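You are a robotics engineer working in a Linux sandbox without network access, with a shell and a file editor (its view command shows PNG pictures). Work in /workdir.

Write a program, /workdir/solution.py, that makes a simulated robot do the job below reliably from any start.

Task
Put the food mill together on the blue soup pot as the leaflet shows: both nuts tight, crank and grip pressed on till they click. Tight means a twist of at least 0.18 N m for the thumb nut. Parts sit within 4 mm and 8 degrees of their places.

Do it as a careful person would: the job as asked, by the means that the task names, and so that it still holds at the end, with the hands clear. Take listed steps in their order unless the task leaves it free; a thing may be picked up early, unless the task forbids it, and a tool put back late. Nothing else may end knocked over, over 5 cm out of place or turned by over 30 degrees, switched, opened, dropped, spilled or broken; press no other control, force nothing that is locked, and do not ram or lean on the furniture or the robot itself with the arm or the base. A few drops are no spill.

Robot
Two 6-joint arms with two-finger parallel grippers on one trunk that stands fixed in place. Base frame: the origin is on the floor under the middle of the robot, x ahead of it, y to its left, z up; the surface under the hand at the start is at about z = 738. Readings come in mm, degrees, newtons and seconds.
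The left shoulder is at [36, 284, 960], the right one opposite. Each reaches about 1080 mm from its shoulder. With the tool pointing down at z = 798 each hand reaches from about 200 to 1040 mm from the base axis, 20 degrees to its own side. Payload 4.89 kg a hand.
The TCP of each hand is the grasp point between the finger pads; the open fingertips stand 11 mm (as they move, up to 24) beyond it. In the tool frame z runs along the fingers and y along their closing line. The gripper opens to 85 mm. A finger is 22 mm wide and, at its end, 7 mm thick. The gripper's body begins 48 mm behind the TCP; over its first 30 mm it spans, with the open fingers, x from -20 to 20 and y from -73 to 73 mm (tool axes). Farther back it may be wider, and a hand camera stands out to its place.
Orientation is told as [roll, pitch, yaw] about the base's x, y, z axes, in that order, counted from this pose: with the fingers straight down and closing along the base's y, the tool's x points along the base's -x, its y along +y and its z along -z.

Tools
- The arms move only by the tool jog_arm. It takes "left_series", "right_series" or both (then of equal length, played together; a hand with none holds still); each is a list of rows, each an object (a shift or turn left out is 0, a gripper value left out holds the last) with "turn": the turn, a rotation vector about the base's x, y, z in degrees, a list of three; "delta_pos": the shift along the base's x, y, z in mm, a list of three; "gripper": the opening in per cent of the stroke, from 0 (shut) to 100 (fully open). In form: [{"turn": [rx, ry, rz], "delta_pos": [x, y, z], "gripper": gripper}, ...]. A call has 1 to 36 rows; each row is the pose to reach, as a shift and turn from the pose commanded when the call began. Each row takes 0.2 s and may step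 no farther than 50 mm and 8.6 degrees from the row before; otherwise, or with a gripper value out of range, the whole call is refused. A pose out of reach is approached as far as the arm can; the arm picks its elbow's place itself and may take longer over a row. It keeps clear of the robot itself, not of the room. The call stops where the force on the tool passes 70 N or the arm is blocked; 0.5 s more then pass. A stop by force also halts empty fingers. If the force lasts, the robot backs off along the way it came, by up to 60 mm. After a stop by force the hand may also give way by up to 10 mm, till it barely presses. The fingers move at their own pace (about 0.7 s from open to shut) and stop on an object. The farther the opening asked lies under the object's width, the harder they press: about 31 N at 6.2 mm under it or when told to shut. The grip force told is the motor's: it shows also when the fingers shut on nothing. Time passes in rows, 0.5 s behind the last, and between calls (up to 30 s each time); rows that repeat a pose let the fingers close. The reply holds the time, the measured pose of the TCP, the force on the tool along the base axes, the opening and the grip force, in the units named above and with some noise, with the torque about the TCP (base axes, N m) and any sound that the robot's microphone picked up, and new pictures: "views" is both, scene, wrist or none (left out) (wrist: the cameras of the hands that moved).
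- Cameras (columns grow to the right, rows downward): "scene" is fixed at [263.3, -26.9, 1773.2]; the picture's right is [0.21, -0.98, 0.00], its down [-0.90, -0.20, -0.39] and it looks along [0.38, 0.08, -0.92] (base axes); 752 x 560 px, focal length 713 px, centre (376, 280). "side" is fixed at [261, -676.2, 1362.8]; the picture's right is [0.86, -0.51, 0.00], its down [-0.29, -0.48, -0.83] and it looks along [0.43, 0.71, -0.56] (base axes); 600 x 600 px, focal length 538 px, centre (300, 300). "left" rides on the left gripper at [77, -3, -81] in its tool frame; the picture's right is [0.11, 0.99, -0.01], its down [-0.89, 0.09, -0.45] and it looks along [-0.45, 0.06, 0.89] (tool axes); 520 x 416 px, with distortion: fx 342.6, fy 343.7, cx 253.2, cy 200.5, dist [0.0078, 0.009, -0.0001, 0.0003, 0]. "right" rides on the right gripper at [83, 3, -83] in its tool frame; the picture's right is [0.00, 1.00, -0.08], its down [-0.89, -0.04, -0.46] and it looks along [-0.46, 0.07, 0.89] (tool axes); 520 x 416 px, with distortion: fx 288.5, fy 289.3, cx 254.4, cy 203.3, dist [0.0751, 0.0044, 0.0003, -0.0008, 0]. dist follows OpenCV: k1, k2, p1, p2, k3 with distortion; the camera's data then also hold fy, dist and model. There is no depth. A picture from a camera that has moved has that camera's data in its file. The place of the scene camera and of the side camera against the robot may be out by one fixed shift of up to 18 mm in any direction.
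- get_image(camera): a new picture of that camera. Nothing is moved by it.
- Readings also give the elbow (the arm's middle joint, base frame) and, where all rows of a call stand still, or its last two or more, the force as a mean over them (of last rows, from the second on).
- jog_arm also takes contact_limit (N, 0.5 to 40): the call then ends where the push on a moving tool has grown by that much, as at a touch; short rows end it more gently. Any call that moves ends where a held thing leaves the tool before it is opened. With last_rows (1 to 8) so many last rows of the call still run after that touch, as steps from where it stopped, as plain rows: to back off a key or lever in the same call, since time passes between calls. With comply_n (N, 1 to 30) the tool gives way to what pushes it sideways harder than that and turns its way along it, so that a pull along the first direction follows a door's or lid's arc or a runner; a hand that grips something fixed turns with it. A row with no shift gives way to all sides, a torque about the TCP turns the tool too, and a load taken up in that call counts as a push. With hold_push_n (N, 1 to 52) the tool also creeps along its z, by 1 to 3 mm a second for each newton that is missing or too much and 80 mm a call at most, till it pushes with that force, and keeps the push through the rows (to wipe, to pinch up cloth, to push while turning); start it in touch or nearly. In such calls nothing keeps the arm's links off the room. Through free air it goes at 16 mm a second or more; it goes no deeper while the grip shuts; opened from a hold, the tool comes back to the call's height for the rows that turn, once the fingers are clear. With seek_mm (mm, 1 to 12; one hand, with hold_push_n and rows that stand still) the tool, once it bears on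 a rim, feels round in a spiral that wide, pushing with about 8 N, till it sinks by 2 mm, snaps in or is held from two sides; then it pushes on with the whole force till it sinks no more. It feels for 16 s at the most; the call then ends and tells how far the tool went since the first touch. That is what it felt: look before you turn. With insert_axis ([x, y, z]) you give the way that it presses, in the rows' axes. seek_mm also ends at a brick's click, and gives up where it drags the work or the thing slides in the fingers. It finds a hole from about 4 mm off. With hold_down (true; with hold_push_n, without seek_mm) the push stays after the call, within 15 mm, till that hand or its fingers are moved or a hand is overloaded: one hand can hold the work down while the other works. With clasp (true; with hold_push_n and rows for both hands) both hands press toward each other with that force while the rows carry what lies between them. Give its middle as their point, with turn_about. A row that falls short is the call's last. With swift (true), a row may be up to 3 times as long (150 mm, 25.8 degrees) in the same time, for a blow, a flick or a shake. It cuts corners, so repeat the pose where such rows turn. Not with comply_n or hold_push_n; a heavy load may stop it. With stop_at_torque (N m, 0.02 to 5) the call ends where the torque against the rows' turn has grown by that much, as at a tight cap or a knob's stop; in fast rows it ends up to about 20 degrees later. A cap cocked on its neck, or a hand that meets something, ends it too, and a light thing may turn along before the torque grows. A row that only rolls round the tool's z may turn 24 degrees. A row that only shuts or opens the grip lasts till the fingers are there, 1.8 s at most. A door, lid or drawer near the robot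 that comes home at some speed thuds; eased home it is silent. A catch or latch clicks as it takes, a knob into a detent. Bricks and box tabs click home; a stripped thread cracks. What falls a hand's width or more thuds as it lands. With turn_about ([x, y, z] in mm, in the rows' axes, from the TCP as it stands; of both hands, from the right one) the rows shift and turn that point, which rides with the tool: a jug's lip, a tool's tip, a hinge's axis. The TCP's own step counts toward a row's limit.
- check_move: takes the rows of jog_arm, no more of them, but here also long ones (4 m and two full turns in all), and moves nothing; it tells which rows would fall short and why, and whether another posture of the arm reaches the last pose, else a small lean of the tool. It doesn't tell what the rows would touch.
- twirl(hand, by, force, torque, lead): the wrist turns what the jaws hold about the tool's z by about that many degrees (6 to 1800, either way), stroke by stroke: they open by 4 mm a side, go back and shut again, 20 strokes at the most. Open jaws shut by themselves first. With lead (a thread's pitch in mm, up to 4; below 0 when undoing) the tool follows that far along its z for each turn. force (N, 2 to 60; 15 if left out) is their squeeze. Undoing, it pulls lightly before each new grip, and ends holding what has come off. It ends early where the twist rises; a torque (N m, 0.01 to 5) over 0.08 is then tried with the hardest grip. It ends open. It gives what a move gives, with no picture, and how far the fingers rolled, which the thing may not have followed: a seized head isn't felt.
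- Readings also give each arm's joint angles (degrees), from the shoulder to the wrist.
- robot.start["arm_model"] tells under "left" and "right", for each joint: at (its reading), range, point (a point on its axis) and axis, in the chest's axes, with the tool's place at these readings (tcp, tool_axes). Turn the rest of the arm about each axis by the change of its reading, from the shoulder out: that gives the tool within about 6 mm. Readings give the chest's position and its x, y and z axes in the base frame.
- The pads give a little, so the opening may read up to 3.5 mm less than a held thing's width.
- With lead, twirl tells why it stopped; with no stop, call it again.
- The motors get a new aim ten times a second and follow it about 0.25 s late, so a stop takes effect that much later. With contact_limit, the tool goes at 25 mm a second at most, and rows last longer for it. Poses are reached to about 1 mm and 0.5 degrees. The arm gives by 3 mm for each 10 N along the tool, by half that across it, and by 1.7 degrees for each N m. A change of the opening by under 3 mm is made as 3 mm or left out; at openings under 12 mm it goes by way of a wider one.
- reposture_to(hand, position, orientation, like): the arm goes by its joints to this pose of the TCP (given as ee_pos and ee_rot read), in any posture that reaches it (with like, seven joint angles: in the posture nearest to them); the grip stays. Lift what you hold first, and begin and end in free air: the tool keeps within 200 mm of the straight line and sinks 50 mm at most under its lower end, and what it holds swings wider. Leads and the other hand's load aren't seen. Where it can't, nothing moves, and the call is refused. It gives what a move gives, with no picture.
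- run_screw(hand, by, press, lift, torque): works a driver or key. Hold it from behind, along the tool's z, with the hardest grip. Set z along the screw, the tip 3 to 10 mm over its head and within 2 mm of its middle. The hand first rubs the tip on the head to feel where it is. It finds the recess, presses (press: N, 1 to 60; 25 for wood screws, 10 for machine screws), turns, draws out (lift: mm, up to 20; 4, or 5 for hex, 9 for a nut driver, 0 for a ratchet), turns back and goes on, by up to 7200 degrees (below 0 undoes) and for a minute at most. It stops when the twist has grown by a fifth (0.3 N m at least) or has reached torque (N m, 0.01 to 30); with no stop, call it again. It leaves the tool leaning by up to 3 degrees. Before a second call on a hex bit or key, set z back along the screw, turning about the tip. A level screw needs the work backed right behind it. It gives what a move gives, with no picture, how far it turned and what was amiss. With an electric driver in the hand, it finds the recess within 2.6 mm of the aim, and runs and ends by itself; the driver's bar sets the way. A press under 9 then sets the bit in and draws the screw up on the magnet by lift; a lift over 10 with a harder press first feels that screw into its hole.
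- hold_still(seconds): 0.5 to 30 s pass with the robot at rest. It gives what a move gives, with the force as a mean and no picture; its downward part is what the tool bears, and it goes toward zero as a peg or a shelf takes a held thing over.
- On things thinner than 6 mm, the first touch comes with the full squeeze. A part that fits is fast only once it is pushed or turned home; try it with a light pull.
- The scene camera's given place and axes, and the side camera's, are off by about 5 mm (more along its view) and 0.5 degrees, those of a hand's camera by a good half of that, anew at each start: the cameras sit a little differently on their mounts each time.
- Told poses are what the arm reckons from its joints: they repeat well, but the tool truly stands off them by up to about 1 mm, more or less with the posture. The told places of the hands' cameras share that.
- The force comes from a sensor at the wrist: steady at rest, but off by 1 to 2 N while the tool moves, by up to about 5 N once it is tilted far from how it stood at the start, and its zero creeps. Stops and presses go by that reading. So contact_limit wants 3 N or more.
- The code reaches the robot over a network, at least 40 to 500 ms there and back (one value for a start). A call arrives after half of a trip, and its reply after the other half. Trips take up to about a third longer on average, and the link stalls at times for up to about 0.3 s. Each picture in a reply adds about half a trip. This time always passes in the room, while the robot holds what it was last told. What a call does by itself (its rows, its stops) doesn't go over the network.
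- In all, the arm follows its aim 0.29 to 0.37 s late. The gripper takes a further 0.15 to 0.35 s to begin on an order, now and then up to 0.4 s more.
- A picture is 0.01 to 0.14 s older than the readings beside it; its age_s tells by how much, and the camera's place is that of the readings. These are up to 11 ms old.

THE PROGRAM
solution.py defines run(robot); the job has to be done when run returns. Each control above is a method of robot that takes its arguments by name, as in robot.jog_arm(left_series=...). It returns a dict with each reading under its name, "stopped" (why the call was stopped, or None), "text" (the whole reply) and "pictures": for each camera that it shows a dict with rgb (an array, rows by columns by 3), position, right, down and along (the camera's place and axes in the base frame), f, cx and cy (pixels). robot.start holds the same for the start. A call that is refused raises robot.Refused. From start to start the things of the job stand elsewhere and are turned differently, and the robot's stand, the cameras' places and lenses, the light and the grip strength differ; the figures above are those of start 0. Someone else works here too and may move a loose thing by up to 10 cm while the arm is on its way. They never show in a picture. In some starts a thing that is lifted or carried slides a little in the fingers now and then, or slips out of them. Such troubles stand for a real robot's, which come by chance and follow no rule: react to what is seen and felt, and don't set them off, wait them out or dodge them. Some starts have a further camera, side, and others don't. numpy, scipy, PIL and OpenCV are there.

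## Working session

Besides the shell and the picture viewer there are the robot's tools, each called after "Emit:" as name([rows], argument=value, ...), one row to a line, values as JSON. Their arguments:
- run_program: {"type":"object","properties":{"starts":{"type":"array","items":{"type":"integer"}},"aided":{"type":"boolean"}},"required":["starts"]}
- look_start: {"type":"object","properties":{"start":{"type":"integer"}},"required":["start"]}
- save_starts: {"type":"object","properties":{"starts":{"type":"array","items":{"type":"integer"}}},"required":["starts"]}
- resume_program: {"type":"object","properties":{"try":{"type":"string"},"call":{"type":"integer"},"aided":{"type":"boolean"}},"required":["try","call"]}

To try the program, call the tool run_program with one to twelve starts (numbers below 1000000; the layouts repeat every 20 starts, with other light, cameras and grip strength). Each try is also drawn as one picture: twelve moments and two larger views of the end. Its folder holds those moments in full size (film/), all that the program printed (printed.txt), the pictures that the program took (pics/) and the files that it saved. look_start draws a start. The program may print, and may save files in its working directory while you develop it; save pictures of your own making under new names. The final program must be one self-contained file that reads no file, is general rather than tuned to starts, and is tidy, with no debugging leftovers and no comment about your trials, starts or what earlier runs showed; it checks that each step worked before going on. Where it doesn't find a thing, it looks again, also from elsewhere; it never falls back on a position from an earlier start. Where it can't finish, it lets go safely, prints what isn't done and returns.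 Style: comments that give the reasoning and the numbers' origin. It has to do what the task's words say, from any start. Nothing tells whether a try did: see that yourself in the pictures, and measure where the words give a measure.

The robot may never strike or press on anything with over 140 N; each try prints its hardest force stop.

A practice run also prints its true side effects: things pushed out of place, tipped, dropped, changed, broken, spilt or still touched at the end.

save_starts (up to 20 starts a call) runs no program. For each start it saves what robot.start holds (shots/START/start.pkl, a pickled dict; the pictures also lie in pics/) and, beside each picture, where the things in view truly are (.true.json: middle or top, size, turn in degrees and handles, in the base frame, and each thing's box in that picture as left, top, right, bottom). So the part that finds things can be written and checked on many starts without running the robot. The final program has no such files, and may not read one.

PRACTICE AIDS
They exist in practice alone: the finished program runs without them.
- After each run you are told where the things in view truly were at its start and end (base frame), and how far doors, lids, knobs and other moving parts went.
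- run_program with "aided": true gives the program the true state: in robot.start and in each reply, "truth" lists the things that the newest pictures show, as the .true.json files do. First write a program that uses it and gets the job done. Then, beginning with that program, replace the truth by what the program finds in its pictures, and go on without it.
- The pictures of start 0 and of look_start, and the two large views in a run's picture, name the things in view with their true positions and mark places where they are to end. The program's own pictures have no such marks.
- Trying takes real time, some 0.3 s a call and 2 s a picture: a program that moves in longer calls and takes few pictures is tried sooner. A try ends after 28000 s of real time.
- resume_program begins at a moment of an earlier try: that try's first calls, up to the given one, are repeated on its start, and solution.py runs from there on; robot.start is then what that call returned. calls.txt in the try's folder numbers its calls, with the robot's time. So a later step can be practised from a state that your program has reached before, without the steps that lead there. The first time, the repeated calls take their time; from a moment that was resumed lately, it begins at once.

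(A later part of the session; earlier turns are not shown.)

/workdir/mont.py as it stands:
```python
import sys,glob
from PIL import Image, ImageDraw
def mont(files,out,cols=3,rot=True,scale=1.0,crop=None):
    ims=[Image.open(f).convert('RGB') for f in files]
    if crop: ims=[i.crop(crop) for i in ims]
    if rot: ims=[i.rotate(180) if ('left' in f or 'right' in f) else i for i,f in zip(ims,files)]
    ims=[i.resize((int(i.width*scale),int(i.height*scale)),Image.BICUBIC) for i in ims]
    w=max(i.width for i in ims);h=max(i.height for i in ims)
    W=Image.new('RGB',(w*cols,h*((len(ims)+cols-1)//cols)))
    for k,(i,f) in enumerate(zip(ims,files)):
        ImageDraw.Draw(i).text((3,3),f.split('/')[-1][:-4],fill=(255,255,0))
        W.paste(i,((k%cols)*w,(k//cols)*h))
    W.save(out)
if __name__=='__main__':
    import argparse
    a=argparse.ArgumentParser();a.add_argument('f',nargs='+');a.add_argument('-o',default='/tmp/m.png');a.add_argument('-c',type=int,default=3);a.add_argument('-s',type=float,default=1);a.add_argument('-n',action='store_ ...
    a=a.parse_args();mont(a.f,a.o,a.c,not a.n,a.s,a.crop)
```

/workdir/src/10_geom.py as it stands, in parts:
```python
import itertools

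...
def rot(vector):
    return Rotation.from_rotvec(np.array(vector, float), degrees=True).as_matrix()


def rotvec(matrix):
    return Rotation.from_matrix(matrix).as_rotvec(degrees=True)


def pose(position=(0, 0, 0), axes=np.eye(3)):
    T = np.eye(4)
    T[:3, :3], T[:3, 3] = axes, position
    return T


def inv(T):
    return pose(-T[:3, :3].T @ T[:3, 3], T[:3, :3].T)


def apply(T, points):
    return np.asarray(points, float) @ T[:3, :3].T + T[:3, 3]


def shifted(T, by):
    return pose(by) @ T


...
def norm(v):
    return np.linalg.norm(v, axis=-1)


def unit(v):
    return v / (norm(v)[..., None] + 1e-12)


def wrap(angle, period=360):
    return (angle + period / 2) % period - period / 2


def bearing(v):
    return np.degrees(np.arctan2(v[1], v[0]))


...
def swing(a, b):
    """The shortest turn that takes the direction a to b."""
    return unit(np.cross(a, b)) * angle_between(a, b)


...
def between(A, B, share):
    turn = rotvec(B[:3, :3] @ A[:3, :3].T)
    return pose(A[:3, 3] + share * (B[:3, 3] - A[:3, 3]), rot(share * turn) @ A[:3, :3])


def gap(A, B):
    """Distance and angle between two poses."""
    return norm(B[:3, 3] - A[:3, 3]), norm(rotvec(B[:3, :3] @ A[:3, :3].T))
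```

```bash
cd /workdir; head -11 runs/008_start4/printed.txt | cut -c1-250; python3 mont.py $(ls runs/008_start4/pics/*left.png | tail -5) -c 5 -s 0.7
```

```text
{'stopped': 'the twist at the wrist rose to the torque asked for', 'time_s': 453.3, 'fingers rolled': 195.0, 'strokes': 4}
free 458.3 [710.3, 38.6, 871.4] [-0.3, 0.1, 20.2] F [-1.   0.5 -0.2] M [-0.07 -0.13  0.01] w 38.0 0.0
shut 461.5 [710.3, 39.0, 871.5] [0.0, 0.1, 20.1] F [0.  0.1 0.2] M [-0.02 -0.17  0.05] w 25.2 43.9
[0.0, 0.1, 19.1] [-0.4  0.3  0.3] [-0.22 -0.09 -0.03] [-144.0, 36.0, -143.0, 153.0]
[0.0, 0.1, 18.1] [-1.5  0.3  1.1] [-0.07 -0.04 -0.01] [-144.0, 35.0, -144.0, 153.0]
[0.0, 0.1, 17.3] [ 0.4 -0.7  1.2] [ 0.19 -0.02  0.1 ] [-144.0, 34.0, -145.0, 153.0]
[0.0, 0.0, 16.6] [ 1.3 -3.3 -0.1] [ 0.03 -0.06  0.32] [-144.0, 34.0, -145.0, 153.0]
[0.0, 0.0, 15.6] [ 1.3 -3.2  0.3] [-0.02 -0.1   0.35] [-144.0, 33.0, -146.0, 153.0]
[-0.1, 0.0, 14.7] [ 0.9 -3.2  0.1] [-0.02 -0.05  0.34] [-144.0, 33.0, -147.0, 153.0]
[-0.1, -0.1, 13.7] [ 0.5 -3.9  0.3] [ 0.05 -0.16  0.33] [-144.0, 33.0, -148.0, 153.0]
grip 485.9 [631.0, 277.1, 769.0] [0.1, 0.0, 49.6] F [-0.8  0.   0.4] M [-0.01 -0.15  0.01] w 22.8 43.7
```

View /tmp/m.png

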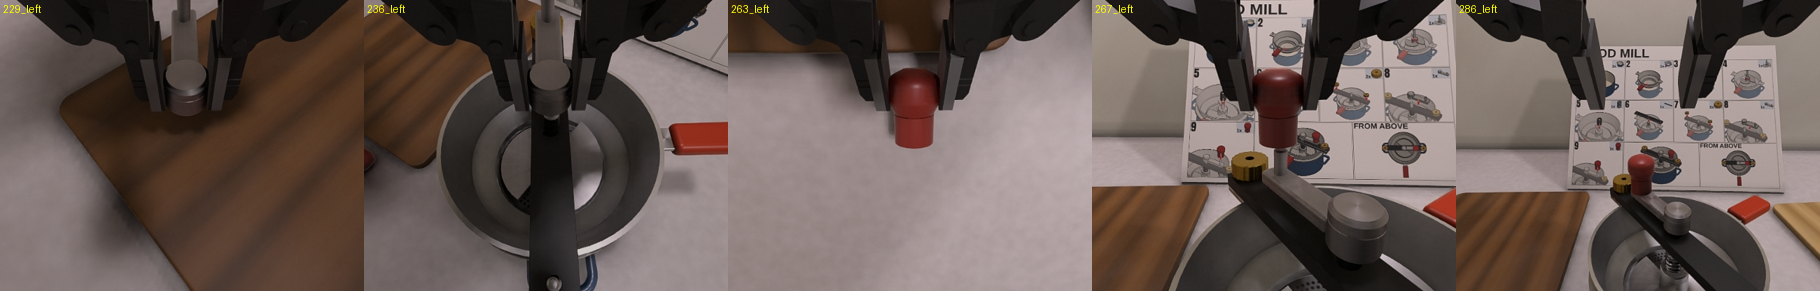

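```bash
cd /workdir
cat > src/20_shapes.py <<'E'


# --------------------------------------------------------------------------
# Shapes. A solid is a stack of closed rings of points. The sizes were
# measured in close pictures and hold for a kit whose bar is 212 mm long; the
# kit at hand is larger or smaller by one common factor, read off the pot.
# Each part's frame has its origin on the mill's axis, in the part's foot.
# --------------------------------------------------------------------------

def lathe(profile, x=0.0, sides=32):
    a = np.arange(sides) * 2 * np.pi / sides
    return np.array([np.c_[x + r * np.cos(a), r * np.sin(a), np.full(sides, z)]
                     for r, z in profile])


def peg(radius, low, high, chamfer, x=0.0):
    return lathe([(radius, low), (radius, high - chamfer), (radius - chamfer, high), (0, high)],
                 x, sides=20)


def capped(rings):
    first, last = (np.broadcast_to(r.mean(0), r.shape) for r in (rings[0], rings[-1]))
    return np.array([first, *rings, last])


def block(x0, x1, y0, y1, z0, z1):
    return capped([np.array([(x0, y0, z), (x1, y0, z), (x1, y1, z), (x0, y1, z)], float)
                   for z in (z0, z1)])


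def pair(solid):
    return [solid, solid * [-1, -1, 1]]


def pot_handle():
    half = [(76, -23)] + [(90 + 12 * np.sin(a), -11 - 12 * np.cos(a))
                          for a in np.linspace(0, np.pi / 2, 5)]
    path = np.array([(x, y, 56.6) for x, y in half] + [(x, -y, 56.6) for x, y in half[::-1]])
    across = unit(np.cross(Z, np.gradient(path, axis=0)))
    a = np.arange(16)[:, None] * np.pi / 8
    return path[:, None] + 3.4 * (across[:, None] * np.cos(a) + Z * np.sin(a))


def paddle_blade():
    section = np.array([(12, 0, 0), (12, 0, 0.04), (44.6, 0, 0.04), (44.6, 0, 0)])
    return capped([section @ rot(Z * 140 * k).T + Z * 19 * k for k in np.linspace(0, 1, 21)])


class Mesh:
    """Quadrilateral faces, and marks every few mm along all their edges."""

    def __init__(self, *solids):
        points, faces, edges = [], [], []
        for rings in solids:
            n, m = rings.shape[:2]
            v = np.arange(n * m).reshape(n, m) + sum(map(len, points))
            f = np.arange((n - 1) * m).reshape(n - 1, m) + sum(map(len, faces))
            w = np.roll(v, -1, 1)
            points.append(rings.reshape(-1, 3))
            faces.append(np.stack([v[:-1], w[:-1], w[1:], v[1:]], -1).reshape(-1, 4))
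            edges.append(np.stack([v[1:-1], w[1:-1], f[:-1], f[1:]], -1).reshape(-1, 4))
            edges.append(np.stack([v[:-1], v[1:], f, np.roll(f, 1, 1)], -1).reshape(-1, 4))
        points, edges = np.concatenate(points), np.concatenate(edges)
        self.faces = quads = points[np.concatenate(faces)]
        spanned = np.cross(quads[:, 2] - quads[:, 0], quads[:, 3] - quads[:, 1])
        self.normals, self.areas, self.middles = unit(spanned), norm(spanned), quads.mean(1)
        self.centre = (points.min(0) + points.max(0)) / 2
        self.radius = norm(points - self.centre).max()

        spans = points[edges[:, 1]] - points[edges[:, 0]]
        counts = np.where(norm(spans) > 0.05, np.ceil(norm(spans) / 3), 0).astype(int)
        which = np.repeat(np.arange(len(edges)), counts)
        shares = np.concatenate([(np.arange(c) + 0.5) / c for c in counts if c])
        self.marks = points[edges[which, 0]] + shares[:, None] * spans[which]
        self.tangents = unit(spans[which])
        self.lengths = norm(spans[which]) / counts[which]
        self.flanks = edges[which, 2:]
        self.sharp = self.normals[self.flanks].prod(1).sum(1) < np.cos(np.radians(28))
        self.cloud = self.marks[np.unique((self.marks / 3).round(), axis=0, return_index=True)[1]]

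    def facing(self, eye):
        return ((eye - self.middles) * self.normals).sum(1) > 0

    def hides(self, eye, points):
        """Which points lie more than 1 mm behind a face, seen from the eye."""
        front = self.facing(eye)
        quads, normals = np.float32(self.faces[front] - eye), np.float32(self.normals[front])
        rays = np.float32(points - eye - unit(points - eye))
        hidden = rays @ normals.T < (quads.mean(1) * normals).sum(1)
        for k in range(4):
            hidden &= rays @ np.cross(quads[:, k - 1], quads[:, k]).T <= 0
        return hidden.any(1)

    def outline(self, eye):
        """The marks that show as edges: silhouettes and sharp creases."""
        a, b = self.facing(eye)[self.flanks].T
        index = np.flatnonzero((a != b) | (a & self.sharp))
        return index[~self.hides(eye, self.marks[index])]

    def skin(self, eye, count=40):
        """Points spread evenly over what the eye sees of the surface."""
        shown = self.areas * np.maximum((unit(eye - self.middles) * self.normals).sum(1), 0)
        quads = self.faces[spread(shown, count)]
        s, t = (0.15 + 0.7 * (np.arange(count)[:, None] * k % 1) for k in (0.618, 0.414))
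        points = ((1 - t) * ((1 - s) * quads[:, 0] + s * quads[:, 1])
                  + t * (s * quads[:, 2] + (1 - s) * quads[:, 3]))
        return points


def spread(weights, count):
    """Indices drawn at even steps through the weights."""
    total = np.cumsum(weights)
    return np.searchsorted(total, (np.arange(count) + 0.5) / count * total[-1])


STUD_X, CRANK_PIN_X = 92.0, 56.0

MESHES = {
    'pot': Mesh(lathe([(0, 0), (75.5, 0), (75.5, 75.6), (72.6, 75.6), (72.6, 3.9), (0, 3.9)],
                      sides=72), *pair(pot_handle())),
    'hopper': Mesh(lathe([(40, 0), (52.4, 0), (52.4, 10), (68, 20), (70, 30), (81.6, 30.3),
                          (81.6, 32.6), (71.4, 32.6), (80.4, 60.2), (77.2, 60.2), (64.5, 21),
                          (49.2, 10.5), (49.2, 3), (40, 3), (40, 0)], sides=72),
                   *pair(block(80, 105, -13, 13, 56.4, 60.1)),
                   *pair(peg(2.9, 60.1, 78.2, 1, STUD_X)),
                   block(-10.8, 10.8, -143.8, -91.5, 44.6, 56),
                   block(-8.9, 8.9, -91.5, -77, 48.5, 52)),
    'disc': Mesh(lathe([(0, 0), (48, 0), (48, 3), (0, 3)], sides=60), peg(7, 3, 21, 1.5)),
    'paddle': Mesh(lathe([(0, 0), (13, 0), (13.2, 25.8), (0, 25.8)]), peg(5, 25.8, 86, 1.5),
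                   *pair(paddle_blade())),
    'spring': Mesh(lathe([(6.8, 0), (8.8, 0), (8.8, 26), (6.8, 26), (6.8, 0)])),
    'bar': Mesh(block(-106, 106, -13, 13, 0, 10),
                *[lathe([(r + 0.5, 10), (r, 10), (r, 9.96)], x, sides=20)
                  for x, r in ((-STUD_X, 3.8), (0, 6), (STUD_X, 3.8))]),
    'nut': Mesh(lathe([(3.1, 0), (8, 0), (8, 4), (13.15, 4), (13.15, 15), (3.1, 15), (3.1, 0)])),
    'crank': Mesh(lathe([(0, 0), (12, 0), (12, 17), (10, 19), (0, 19)]),
                  block(8, 65.9, -8, 8, 1.3, 7.7), peg(4, 7.7, 25, 1, CRANK_PIN_X)),
    'grip': Mesh(lathe([(4.4, 10), (4.4, 1.5), (5.5, 0), (11, 0), (11, 18.3), (13.9, 25),
                        (14, 33.5), (13.3, 35.3), (11.4, 37.1), (8.2, 38.9), (4, 40), (0, 40.2)])),
}
E
cat > src/30_view.py <<'E'


# --------------------------------------------------------------------------
# Pictures
# --------------------------------------------------------------------------

BINS = 8  # edge directions told apart over a half turn


def ramp(value, zero, one):
    return np.clip((value - zero) / (one - zero), 0, 1)


class View:
    """A picture without distortion, with the camera's pose; `usable` is 0 on the fingers."""

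    def __init__(self, rgb, usable, K, T, arm=None, tool=None):
        self.rgb, self.usable, self.K, self.T = rgb, usable, K, T
        self.arm, self.tool = arm, tool
        self.tints = {}

    @property
    def eye(self):
        return self.T[:3, 3]

    def project(self, points):
        q = (points - self.eye) @ (self.T[:3, :3] @ self.K.T)
        return q[..., :2] / np.maximum(q[..., 2:], 1)

    def on_level(self, pixels, z):
        rays = np.insert(np.array(pixels, float), 2, 1, -1) @ (self.T[:3, :3] @ np.linalg.inv(self.K)).T
        return self.eye + rays * (z - self.eye[2]) / np.minimum(rays[..., 2:], -0.05)

    def cells(self, points):
        """Rows and columns of the points; those out of view land on the unusable border."""
        u = self.project(points) + 0.5
        height, width = self.usable.shape
        return (np.clip(u[..., 1], 0, height - 1).astype(int),
                np.clip(u[..., 0], 0, width - 1).astype(int))

    def sees(self, points):
        return self.usable[self.cells(points)] > 0

    def from_above(self, z, centre=None, half=330, pixel=1.0):
        """The same picture as if the camera had looked straight down on the level z."""
        centre = self.on_level(self.K[:2, 2], z) if centre is None else centre
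        f, size = (self.eye[2] - z) / pixel, int(2 * half / pixel)
        T = pose(self.eye, np.c_[-Y, -X, -Z])
        offset = size / 2 - apply(inv(T), centre)[:2] / pixel
        K = np.array([[f, 0, offset[0]], [0, f, offset[1]], [0, 0, 1]])
        H = K @ T[:3, :3].T @ self.T[:3, :3] @ np.linalg.inv(self.K)
        smooth = cv2.GaussianBlur(self.rgb, (0, 0), 0.35 * self.K[0, 0] / f)
        rgb = cv2.warpPerspective(smooth, H, (size, size))
        usable = cv2.warpPerspective(self.usable, H, (size, size), flags=cv2.INTER_NEAREST)
        usable = cv2.erode(usable, np.ones((3, 3)), borderValue=0)
        return View(rgb, usable, K, T, self.arm)

    @cached_property
    def slopes(self):
        """Colour gradients; the root evens out grain and contrast between light and shade."""
        image = cv2.GaussianBlur(np.sqrt(np.float32(self.rgb) + 4), (0, 0), 0.7)
        return cv2.Sobel(image, -1, 1, 0) / 8, cv2.Sobel(image, -1, 0, 1) / 8

    @cached_property
    def grain(self):
        """Most of a picture is plain, so its lower gradients are the camera's noise."""
        size = np.hypot(*(norm(s) for s in self.slopes))[self.usable > 0]
        return max(np.percentile(size, 40), 0.035) if size.size else 1.0

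    @cached_property
    def edge_distance(self):
        """For each direction, the distance in pixels to the nearest edge that runs that way."""
        gx, gy = self.slopes
        found = cv2.Canny(*(np.int16(g * 100 / self.grain) for g in (gx, gy)), 180, 330, L2gradient=True)
        found = (found > 0) & (self.usable > 0)
        normal = np.arctan2(2 * (gx * gy).sum(2), (gx * gx - gy * gy).sum(2)) / (2 * np.pi) * BINS
        maps = np.array([cv2.distanceTransform(np.uint8(~(found & (abs(wrap(normal - k, BINS)) < 1.1))),
                                               cv2.DIST_L2, 3) for k in range(BINS)])
        return np.minimum(maps, 50).astype(np.float16)

    def tint(self, colour):
        """How well each pixel fits the colour, 0 to 1, against the worktop's grey."""
        if colour not in self.tints:
            r, g, b = np.log((cv2.blur(np.float32(self.rgb), (3, 3)) + 4) / self.arm.white).transpose(2, 0, 1)
            grey = ramp(r - b, 0.5, 0.25)
            if colour == 'grey':
                fit = grey
            elif colour == 'black':
                fit = ramp(r - b, 0.45, 0.25) * ramp(g, -0.3, -0.6)
            elif colour == 'speckled':
                busy = cv2.blur(np.hypot(*(norm(s) for s in self.slopes)), (5, 5))
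                fit = ramp(r - b, 0.65, 0.35) * ramp(busy / self.grain, 2, 4)
            elif colour == 'red':
                fit = ramp(r - g, 0.5, 0.75)
            elif colour == 'brass':
                fit = ramp(g - b, 0.25, 0.6) * ramp(r - g, 0.8, 0.6)
            else:
                fit = 1 - grey
            self.tints[colour] = np.float32(fit)
        return self.tints[colour]

    def across(self, points, tangents):
        """Where model edges fall in the picture, and their normals there."""
        u = self.project(points)
        return u, unit(self.project(points + 0.1 * tangents) - u) @ [[0, 1], [-1, 0]]

    def directions(self, points, tangents):
        normals = self.across(points, tangents)[1]
        return np.round(np.arctan2(normals[..., 1], normals[..., 0]) / np.pi * BINS).astype(int) % BINS

    def match(self, points, tangents, reach):
        """Look up to `reach` pixels to each side of the model edges for a picture edge.

        Gives the pixels that each edge moves per mm of its point, the way to the
        edge found, and a weight that is 0 where there is none.
        """
        u, n = self.across(points, tangents)
        gains = np.stack([((self.project(points + 0.01 * a) - u) * n).sum(1) / 0.01 for a in (X, Y, Z)], 1)
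        steps = np.arange(-reach - 0.5, reach + 0.6, 0.5)
        probes = np.float32(u[:, None] + steps[:, None] * n[:, None])
        gx, gy = (cv2.remap(s, probes, None, cv2.INTER_CUBIC) for s in self.slopes)
        nx, ny = n[:, None, :1], n[:, None, 1:]
        size, askew = norm(gx * nx + gy * ny), norm(gx * ny - gy * nx)[:, 1:-1]
        before, here, after = size[:, :-2], size[:, 1:-1], size[:, 2:]
        peak = (here >= before) & (here > after) & (here > 2.2 * self.grain) & (askew < 0.6 * here)
        merit = peak * np.sqrt(here) * np.exp(-1.5 * (steps[1:-1] / reach) ** 2)
        best = np.arange(len(u)), merit.argmax(1)
        summit = 0.25 * (before - after) / np.minimum(before - 2 * here + after, -1e-6)
        weights = peak[best] * np.minimum(here[best] / (8 * self.grain), 1)
        return gains, peak[best] * (steps[1:-1][best[1]] + summit[best]), weights
E
sed -i 's/^import itertools$/import itertools\nfrom functools import cached_property/' src/10_geom.py
cat > src/50_arm.py <<'E'


# --------------------------------------------------------------------------
# Arms
# --------------------------------------------------------------------------

DOWN = np.diag([-1.0, 1.0, -1.0])  # the tool's axes at roll = pitch = yaw = 0
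STROKE = 85.0
# From the robot's arm model: TCP to wrist, wrist to the forearm's end along and across
# the arm's plane. Upper arm and forearm make 817; 808 keeps the elbow bent by 17 degrees.
HAND_LENGTH, WRIST_ALONG, WRIST_ACROSS, STRETCH = 242.0, 100.0, 134.0, 808.0
ROLL_LIMIT = 168.0  # the last joint ends at 175


class Setback(Exception):
    """A step went wrong in a way that a fresh look may mend."""


def fingertip(width):
    """How far the tips stand beyond the TCP: they swing on 57 mm links, from 10 to 24 mm."""
    return np.sqrt(57 ** 2 - (width / 2 - 5) ** 2) - 33.2


def hand_boxes(width):
    """The hand as boxes (low corner, high corner) in the tool frame, fingers first."""
    inner, tip = width / 2, fingertip(width)
    finger = np.array([[(-11, inner, tip - 10), (11, inner + 9, tip)],
                       [(-11, inner, tip - 38), (11, inner + 15, tip - 10)],
                       [(-19, inner, -60), (19, inner + 34, tip - 38)]])
    mirrored = np.sort(finger * [1, -1, 1], axis=1)
    rest = [[(-20, -73, -100), (20, 73, -48)], [(-40, -40, -190), (40, 40, -70)],
            [(40, -25, -125), (105, 25, -68)]]  # knuckles, body, camera
    return np.concatenate([finger, mirrored, rest])


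def corners(boxes):
    return np.stack([boxes[:, pick, [0, 1, 2]] for pick in itertools.product((0, 1), repeat=3)], 1)


class Arm:
    def __init__(self, robot, side):
        self.robot, self.side = robot, side
        self.sign = 1 if side == 'left' else -1
        self.base = np.add(robot.start['chest position'], robot.start['arm_model'][side]['point'][0])
        self.heard = []
        self.read(robot.start)
        self.aim = self.T
        picture = robot.start['pictures'][side]
        self.mount = inv(self.T) @ self.told_camera(picture)
        self.mount_error = np.eye(4)  # in the camera's own frame; found on the pot
        self.white = np.full(3, 150.0)

    def read(self, reply):
        def value(name):
            return np.array(reply[f'{self.side}_{name}'], float)
        axes = Rotation.from_euler('xyz', value('ee_rot'), degrees=True).as_matrix() @ DOWN
        self.T = pose(value('ee_pos'), axes)
        self.force, self.torque, self.width = value('ft_force'), value('torque'), float(value('width'))
        if reply.get('heard'):
            self.heard.append(str(reply['heard']))
        return reply['stopped']

    # ---- camera

    @staticmethod
    def told_camera(picture):
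        axes = np.c_[picture['right'], picture['down'], picture['along']]
        return pose(picture['position'], Rotation.from_matrix(axes).as_matrix())

    def look(self):
        return self.view_of(self.robot.get_image(camera=self.side)['pictures'][self.side])

    def view_of(self, picture):
        K = np.array([[picture['f'], 0, picture['cx']],
                      [0, picture.get('fy', picture['f']), picture['cy']], [0, 0, 1]])
        lens = np.array(picture.get('dist', np.zeros(5)), float)
        rgb = cv2.undistort(np.ascontiguousarray(picture['rgb']), K, lens)
        usable = np.uint8(cv2.undistort(np.full(rgb.shape[:2], 255, np.uint8), K, lens) == 255)
        view = View(rgb, usable, K, self.told_camera(picture) @ self.mount_error, self, self.T)
        for box in apply(self.T, corners(hand_boxes(self.width)[:7])):
            cv2.fillConvexPoly(usable, cv2.convexHull(np.int32(view.project(box).round())), 0)
        view.usable = cv2.erode(usable, np.ones((5, 5)), borderValue=0)
        return view

    def viewpoint(self, target, distance, yaw, pitch, roll=0.0):
        """The tool pose that has the target in the middle of the picture."""
        axes = rot(Z * yaw) @ rot(X * roll) @ rot(Y * pitch) @ DOWN
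        return pose(target - axes @ apply(self.mount, Z * distance), axes)

    # ---- kinematics

    def posture(self, T):
        """For a tool pose: shoulder-to-wrist distance, last joint's angle, the wrist's three joints."""
        wrist = T[:3, 3] - HAND_LENGTH * T[:3, 2]
        out = wrist - self.base
        aside = np.degrees(np.arcsin(min(WRIST_ACROSS / norm(out[:2]), 1)))
        across = rot(Z * (bearing(out) + self.sign * aside)) @ Y
        along = unit(np.cross(T[:3, 2], across))
        middle = wrist - WRIST_ALONG * along
        end = middle + self.sign * WRIST_ACROSS * across
        roll = np.degrees(np.arctan2(-along @ T[:3, 1], -along @ T[:3, 0]))
        return norm(end - self.base), roll, np.array([wrist, middle, end])

    def reaches(self, T):
        stretch, roll, _ = self.posture(T)
        return 260 < stretch <= STRETCH and abs(roll) <= ROLL_LIMIT

    def drawn_in(self, T):
        """The pose, brought level toward the shoulder as far as the reach demands."""
        for _ in range(4):
            stretch, _, joints = self.posture(T)
            T = shifted(T, unit((self.base - joints[2]) * [1, 1, 0]) * max(stretch - STRETCH - 3, 0))
        return T

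    def line(self, A, B, step=35.0):
        """Rows from A to B that turn the wrist the way round that its last joint allows."""
        def split(T):
            lean = swing(-Z, T[:3, 2])
            _, roll, joints = self.posture(T)
            near = bearing(joints[2] - self.base) + roll
            return np.r_[T[:3, 3], lean, near + wrap(bearing(rot(-lean) @ -T[:3, 0]) - near)]
        a, b = split(A), split(B)
        d = b - a
        count = max(1, int(np.ceil(max(norm(d[:3]) / step, (norm(d[3:6]) + abs(d[6])) / 7.5))))
        return [self.drawn_in(pose(q[:3], rot(q[3:6]) @ rot(Z * q[6]) @ DOWN))
                for q in np.linspace(a, b, count + 1)[1:]]

    # ---- motion

    def jog(self, poses, width=None, loaded=False, **options):
        """Run through the poses; gives the reason for a stop, or None.

        Rows count from the commanded pose, which is not told, so it is kept in `aim`.
        """
        for first in range(0, len(poses), 36):
            batch = poses[first:first + 36]
            rows = [{'delta_pos': (T[:3, 3] - self.aim[:3, 3]).tolist(),
                     'turn': rotvec(T[:3, :3] @ self.aim[:3, :3].T).tolist()} for T in batch]
            if width is not None:
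                rows[0]['gripper'] = float(np.clip(100 * width / STROKE, 0, 100))
            stopped = self.read(self.robot.jog_arm(**{f'{self.side}_series': rows}, **options))
            distance, angle = gap(batch[-1], self.T)
            if stopped or 'hold_push_n' in options or (not loaded and (distance > 3 or angle > 2)):
                self.aim = self.T
            else:
                self.aim = between(batch[-1], self.T, 0 if loaded else 0.3)
            if stopped:
                return stopped
        return None

    def go(self, *poses, width=None, step=35.0):
        """Move through free air, on straight lines from pose to pose."""
        rows = [T for A, B in zip((self.aim, *poses), poses) for T in self.line(A, B, step)]
        stopped = self.jog(rows, width)
        if stopped:
            raise Setback(stopped)

    def feel(self, T, limit=4.0, step=3.0):
        """Move slowly toward the pose; tells whether something was touched on the way."""
        return bool(self.jog(self.line(self.aim, T, step), contact_limit=limit))

    def fingers(self, width):
        self.jog([self.aim] * 2, width, loaded=True)

    def rest(self, seconds=0.5):
        self.read(self.robot.hold_still(seconds=seconds))
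E
cat > dev/collect.py <<'E'

import pickle
def run(robot):
    arms=[Arm(robot,'left'),Arm(robot,'right')]
    truth=robot.start['truth']; log=[]
    def shot(A,tag):
        o=robot.get_image(camera=A.side); p=o['pictures'][A.side]
        log.append(dict(tag=tag,side=A.side,pic=p,tool=A.T,width=A.width,truth=o['truth']))
    def park(A): A.go(shifted(A.aim,Z*max(0,1000-A.aim[2,3])),pose([400,320*A.sign,1070],DOWN))
    for A in arms: park(A)
    t=[t for t in truth if 'pot' in t['name']][0]; pot=np.array(t['centre']); z=t['foot_top_z'][0]
    allT=list(truth)
    for A in arms:
        for dx,dy,roll in ((-190,280,14),(30,270,14),(30,90,0),(-190,90,0)):
            axes=rot(X*roll*A.sign)@rot(Y*12)@DOWN
            eye=np.array([(pot[0]+700)/2+dx,dy*A.sign,z+340])
            A.go(pose(eye-axes@A.mount[:3,3],axes)); shot(A,'survey')
        top=np.r_[pot[:2],z+70]; head=bearing(top-A.base)
        for d,yaw,pitch,roll in ((230,0,20,0),(330,0,-25,0),(230,-85,0,20),(230,-85,-15,-10),(210,0,-10,0),(230,85,-15,10),(230,85,10,-20)):
            T=A.viewpoint(top,d,head+yaw,pitch,roll)
            A.go(T); shot(A,'calib')
            st,ro,_=A.posture(A.T)
        for t in log: 
            for u in t['truth']:
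                if not any(u['name']==v['name'] and norm(np.subtract(u['centre'],v['centre']))<3 for v in allT): allT.append(u)
        for t in allT:
            k=t['name'].split()[-1]; c=np.array(t['centre'])
            if k in('board','leaflet','pot') or c[1]*A.sign<0: continue
            d=125+MESHES[k].radius*.95; head=bearing(c-A.base)
            for yaw,pitch in ((-25,12),(55,-10)):
                T=A.viewpoint(c,d,head+yaw*A.sign,pitch,12*A.sign if yaw<0 else 0)
                if A.posture(T)[2][:,1].max()>pot[1]+480: continue
                up=lambda T: shifted(T,Z*max(0,z+130-T[2,3]))
                try: A.go(up(A.aim),up(T),T)
                except Setback as e: print(k,e)
                shot(A,k)
        park(A)
    A=arms[1]; A.go(pose([720,-100,950],DOWN)); rng=np.random.default_rng(0); E={}
    for i in range(4):
        for name,d in (('none',None),('diag',[4,4,4]),('big',[8,8,8])):
            T=pose([720,-100,950]+rng.uniform(-40,40,3),DOWN)
            A.jog(A.line(A.aim,T) if d is None else A.line(A.aim,shifted(T,d))+[T],loaded=True)
            E.setdefault(name,[]).append(A.T[:3,3]-T[:3,3])
    print({k:(np.mean(v,0).round(2).tolist(),np.std(v,0).round(2).tolist()) for k,v in E.items()})
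    pickle.dump(dict(log=log,truth=allT,start={k:v for k,v in robot.start.items()}),open('log.pkl','wb'))
E
cat src/10_geom.py src/20_shapes.py src/30_view.py src/50_arm.py dev/collect.py > solution.py
python3 - <<'E'
import pickle,types,solution as S,numpy as np
st=pickle.load(open('shots/0/start.pkl','rb'));r=types.SimpleNamespace(start=st)
for s in('left','right'):
    A=S.Arm(r,s);print(A.posture(A.T),st[s+'_joint angles'])
A=S.Arm(r,'left');print(A.posture(S.pose([781.7, -12.8, 1029.5],S.rot(S.Y*-30.1)@S.DOWN))[:2])
v=A.view_of(st['pictures']['left']);from PIL import Image
w=v.from_above(748);im=v.rgb.copy();im[...,1][v.usable==0]+=60
Image.fromarray(np.hstack([np.pad(im,((0,244),(0,0),(0,0))),w.rgb,np.uint8(w.edge_distance.min(0)==0)[...,None].repeat(3,2)*255])).resize((1380,495)).save('/tmp/m.png')
E
```

```text
(np.float64(611.7600880681711), np.float64(9.910051242251432), array([[ 651.1       ,  180.7       , 1276.5       ],
       [ 552.59208501,  197.91019127, 1276.5       ],
       [ 575.6537413 ,  329.91079736, 1276.5       ]])) [9.9, 19.3, 0.0, 83.2, 102.5, 90.0, 9.9]
(np.float64(593.6058536782791), np.float64(-1.713997612358451), array([[ 629.5       , -269.9       , 1317.9       ],
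       [ 529.53967362, -272.71658471, 1317.9       ],
       [ 533.31389712, -406.66342206, 1317.9       ]])) [1.6, 11.7, 0.0, 86.8, 98.5, 90.0, 1.7]
(np.float64(680.2539623962585), np.float64(22.294432656918776))
```

View /tmp/m.png

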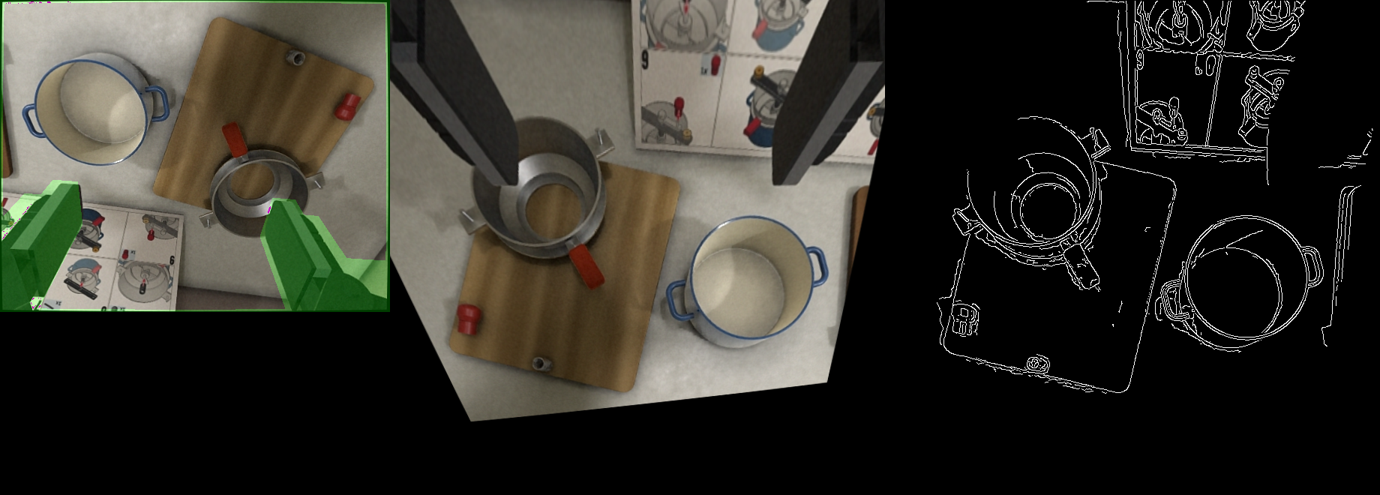

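Emit:
run_program(starts=[0,8,11], aided=true)

```text
start 0: the program ran to its end; ended at 171 s after 97 calls; force stops 0; side effects: none; picture: runs/009_start0/film.png
truly, at the start (base frame, mm): blue soup pot middle [696.0, 70.0, 773.0], turned -76.0 degrees; mill hopper middle [782.0, 299.0, 784.0], turned -59.0 degrees; sieve disc middle [761.0, -155.0, 758.0], turned 48.0 degrees; mill paddle middle [817.0, -295.0, 788.0], turned -127.0 degrees; mill spring middle [604.0, 324.0, 761.0], turned 63.0 degrees; bridge bar middle [648.0, -174.0, 753.0], turned 99.0 degrees; thumb nut middle [681.0, -345.0, 747.0], turned 98.0 degrees; thumb nut middle [726.0, -263.0, 755.0], turned -77.0 degrees; mill crank middle [549.0, -176.0, 760.0], turned 7.0 degrees; red crank grip middle [662.0, 420.0, 761.0], turned 169.0 degrees; beech board middle [737.0, 300.0, 743.0], turned -103.0 degrees; cherry board middle [688.0, -208.0, 743.0], turned -94.0 degrees; food mill leaflet middle [974.0, 5.0, 861.0], turned -94.0 degrees
truly, at the end (base frame, mm): blue soup pot middle [696.0, 70.0, 773.0], turned -76.0 degrees; mill hopper middle [782.0, 299.0, 784.0], turned -59.0 degrees; sieve disc middle [761.0, -155.0, 758.0], turned 48.0 degrees; mill paddle middle [817.0, -295.0, 788.0], turned -127.0 degrees; mill spring middle [604.0, 324.0, 761.0], turned 63.0 degrees; bridge bar middle [648.0, -174.0, 753.0], turned 99.0 degrees; thumb nut middle [681.0, -345.0, 747.0], turned 98.0 degrees; thumb nut middle [726.0, -263.0, 755.0], turned -77.0 degrees; mill crank middle [549.0, -176.0, 760.0], turned 7.0 degrees; red crank grip middle [662.0, 420.0, 761.0], turned 169.0 degrees; cherry board middle [688.0, -208.0, 743.0], turned -94.0 degrees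; food mill leaflet middle [974.0, 5.0, 861.0], turned -94.0 degrees; beech board middle [737.0, 300.0, 743.0], turned -103.0 degrees
{'none': ([-0.03, -0.2, -0.22], [0.16, 0.19, 0.36]), 'diag': ([0.12, -0.03, -0.02], [0.2, 0.24, 0.21]), 'big': ([-0.16, 0.04, 0.1], [0.09, 0.1, 0.12])}

start 8: the program ran to its end; ended at 173 s after 97 calls; force stops 0; side effects: none; picture: runs/009_start8/film.png
truly, at the start (base frame, mm): blue soup pot middle [724.0, -82.0, 769.0], turned -105.0 degrees; mill hopper middle [785.0, 194.0, 780.0], turned -66.0 degrees; sieve disc middle [807.0, -285.0, 753.0], turned -150.0 degrees; mill paddle middle [808.0, -464.0, 783.0], turned -136.0 degrees; mill spring middle [587.0, 178.0, 756.0], turned 64.0 degrees; bridge bar middle [670.0, -343.0, 747.0], turned -28.0 degrees; thumb nut middle [624.0, -403.0, 750.0], turned 42.0 degrees; thumb nut middle [558.0, -420.0, 750.0], turned 40.0 degrees; mill crank middle [703.0, -482.0, 745.0], turned -12.0 degrees; red crank grip middle [621.0, 211.0, 755.0], turned 100.0 degrees; cherry board middle [706.0, -327.0, 738.0], turned -99.0 degrees; beech board middle [746.0, 211.0, 738.0], turned -107.0 degrees
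truly, at the end (base frame, mm): blue soup pot middle [724.0, -82.0, 769.0], turned -105.0 degrees; mill hopper middle [785.0, 194.0, 780.0], turned -66.0 degrees; sieve disc middle [807.0, -285.0, 753.0], turned -150.0 degrees; mill paddle middle [808.0, -464.0, 783.0], turned -136.0 degrees; mill spring middle [587.0, 178.0, 756.0], turned 64.0 degrees; bridge bar middle [670.0, -343.0, 747.0], turned -28.0 degrees; thumb nut middle [624.0, -403.0, 750.0], turned 42.0 degrees; thumb nut middle [558.0, -420.0, 750.0], turned 40.0 degrees; mill crank middle [703.0, -482.0, 745.0], turned -12.0 degrees; red crank grip middle [621.0, 211.0, 755.0], turned 100.0 degrees; food mill leaflet middle [1018.0, -95.0, 860.0], turned -94.0 degrees; cherry board middle [706.0, -327.0, 738.0], turned -99.0 degrees; beech board middle [746.0, 211.0, 738.0], turned -107.0 degrees
{'none': ([0.05, -0.18, -0.25], [0.26, 0.17, 0.41]), 'diag': ([-0.06, -0.23, -0.02], [0.18, 0.19, 0.18]), 'big': ([0.37, -0.18, -0.4], [0.29, 0.22, 0.44])}

start 11: the program ran to its end; ended at 173 s after 97 calls; force stops 0; side effects: none; picture: runs/009_start11/film.png
truly, at the start (base frame, mm): blue soup pot middle [774.0, 76.0, 776.0], turned 164.0 degrees; mill hopper middle [859.0, 358.0, 787.0], turned -138.0 degrees; sieve disc middle [862.0, -86.0, 758.0], turned -93.0 degrees; mill paddle middle [905.0, -290.0, 791.0], turned -97.0 degrees; mill spring middle [693.0, 333.0, 761.0], turned -119.0 degrees; bridge bar middle [799.0, -208.0, 752.0], turned -160.0 degrees; thumb nut middle [760.0, -311.0, 755.0], turned 49.0 degrees; thumb nut middle [631.0, -249.0, 750.0], turned -92.0 degrees; mill crank middle [658.0, -140.0, 760.0], turned 117.0 degrees; red crank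 grip middle [676.0, 469.0, 751.0], turned 172.0 degrees; cherry board middle [775.0, -178.0, 742.0], turned -85.0 degrees; beech board middle [819.0, 348.0, 742.0], turned -110.0 degrees
truly, at the end (base frame, mm): blue soup pot middle [774.0, 76.0, 776.0], turned 164.0 degrees; mill hopper middle [859.0, 358.0, 787.0], turned -138.0 degrees; sieve disc middle [862.0, -86.0, 758.0], turned -93.0 degrees; mill paddle middle [905.0, -290.0, 791.0], turned -97.0 degrees; mill spring middle [693.0, 333.0, 761.0], turned -119.0 degrees; bridge bar middle [799.0, -208.0, 752.0], turned -160.0 degrees; thumb nut middle [760.0, -311.0, 755.0], turned 49.0 degrees; thumb nut middle [631.0, -249.0, 750.0], turned -92.0 degrees; mill crank middle [658.0, -140.0, 760.0], turned 117.0 degrees; red crank grip middle [676.0, 469.0, 751.0], turned 172.0 degrees; cherry board middle [775.0, -178.0, 742.0], turned -85.0 degrees; food mill leaflet middle [1081.0, 63.0, 867.0], turned -94.0 degrees
{'none': ([-0.03, -0.25, 0.25], [0.34, 0.19, 0.31]), 'diag': ([-0.13, -0.25, 0.26], [0.15, 0.31, 0.13]), 'big': ([0.34, -0.26, 0.32], [0.12, 0.13, 0.28])}
```

```bash
df -h /workdir | tail -1; free -g | head -2
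```

```text
/dev/vda        252G  1.9G   80G   3% /
               total        used        free      shared  buff/cache   available
Mem:               3           0           3           0           0           3
```

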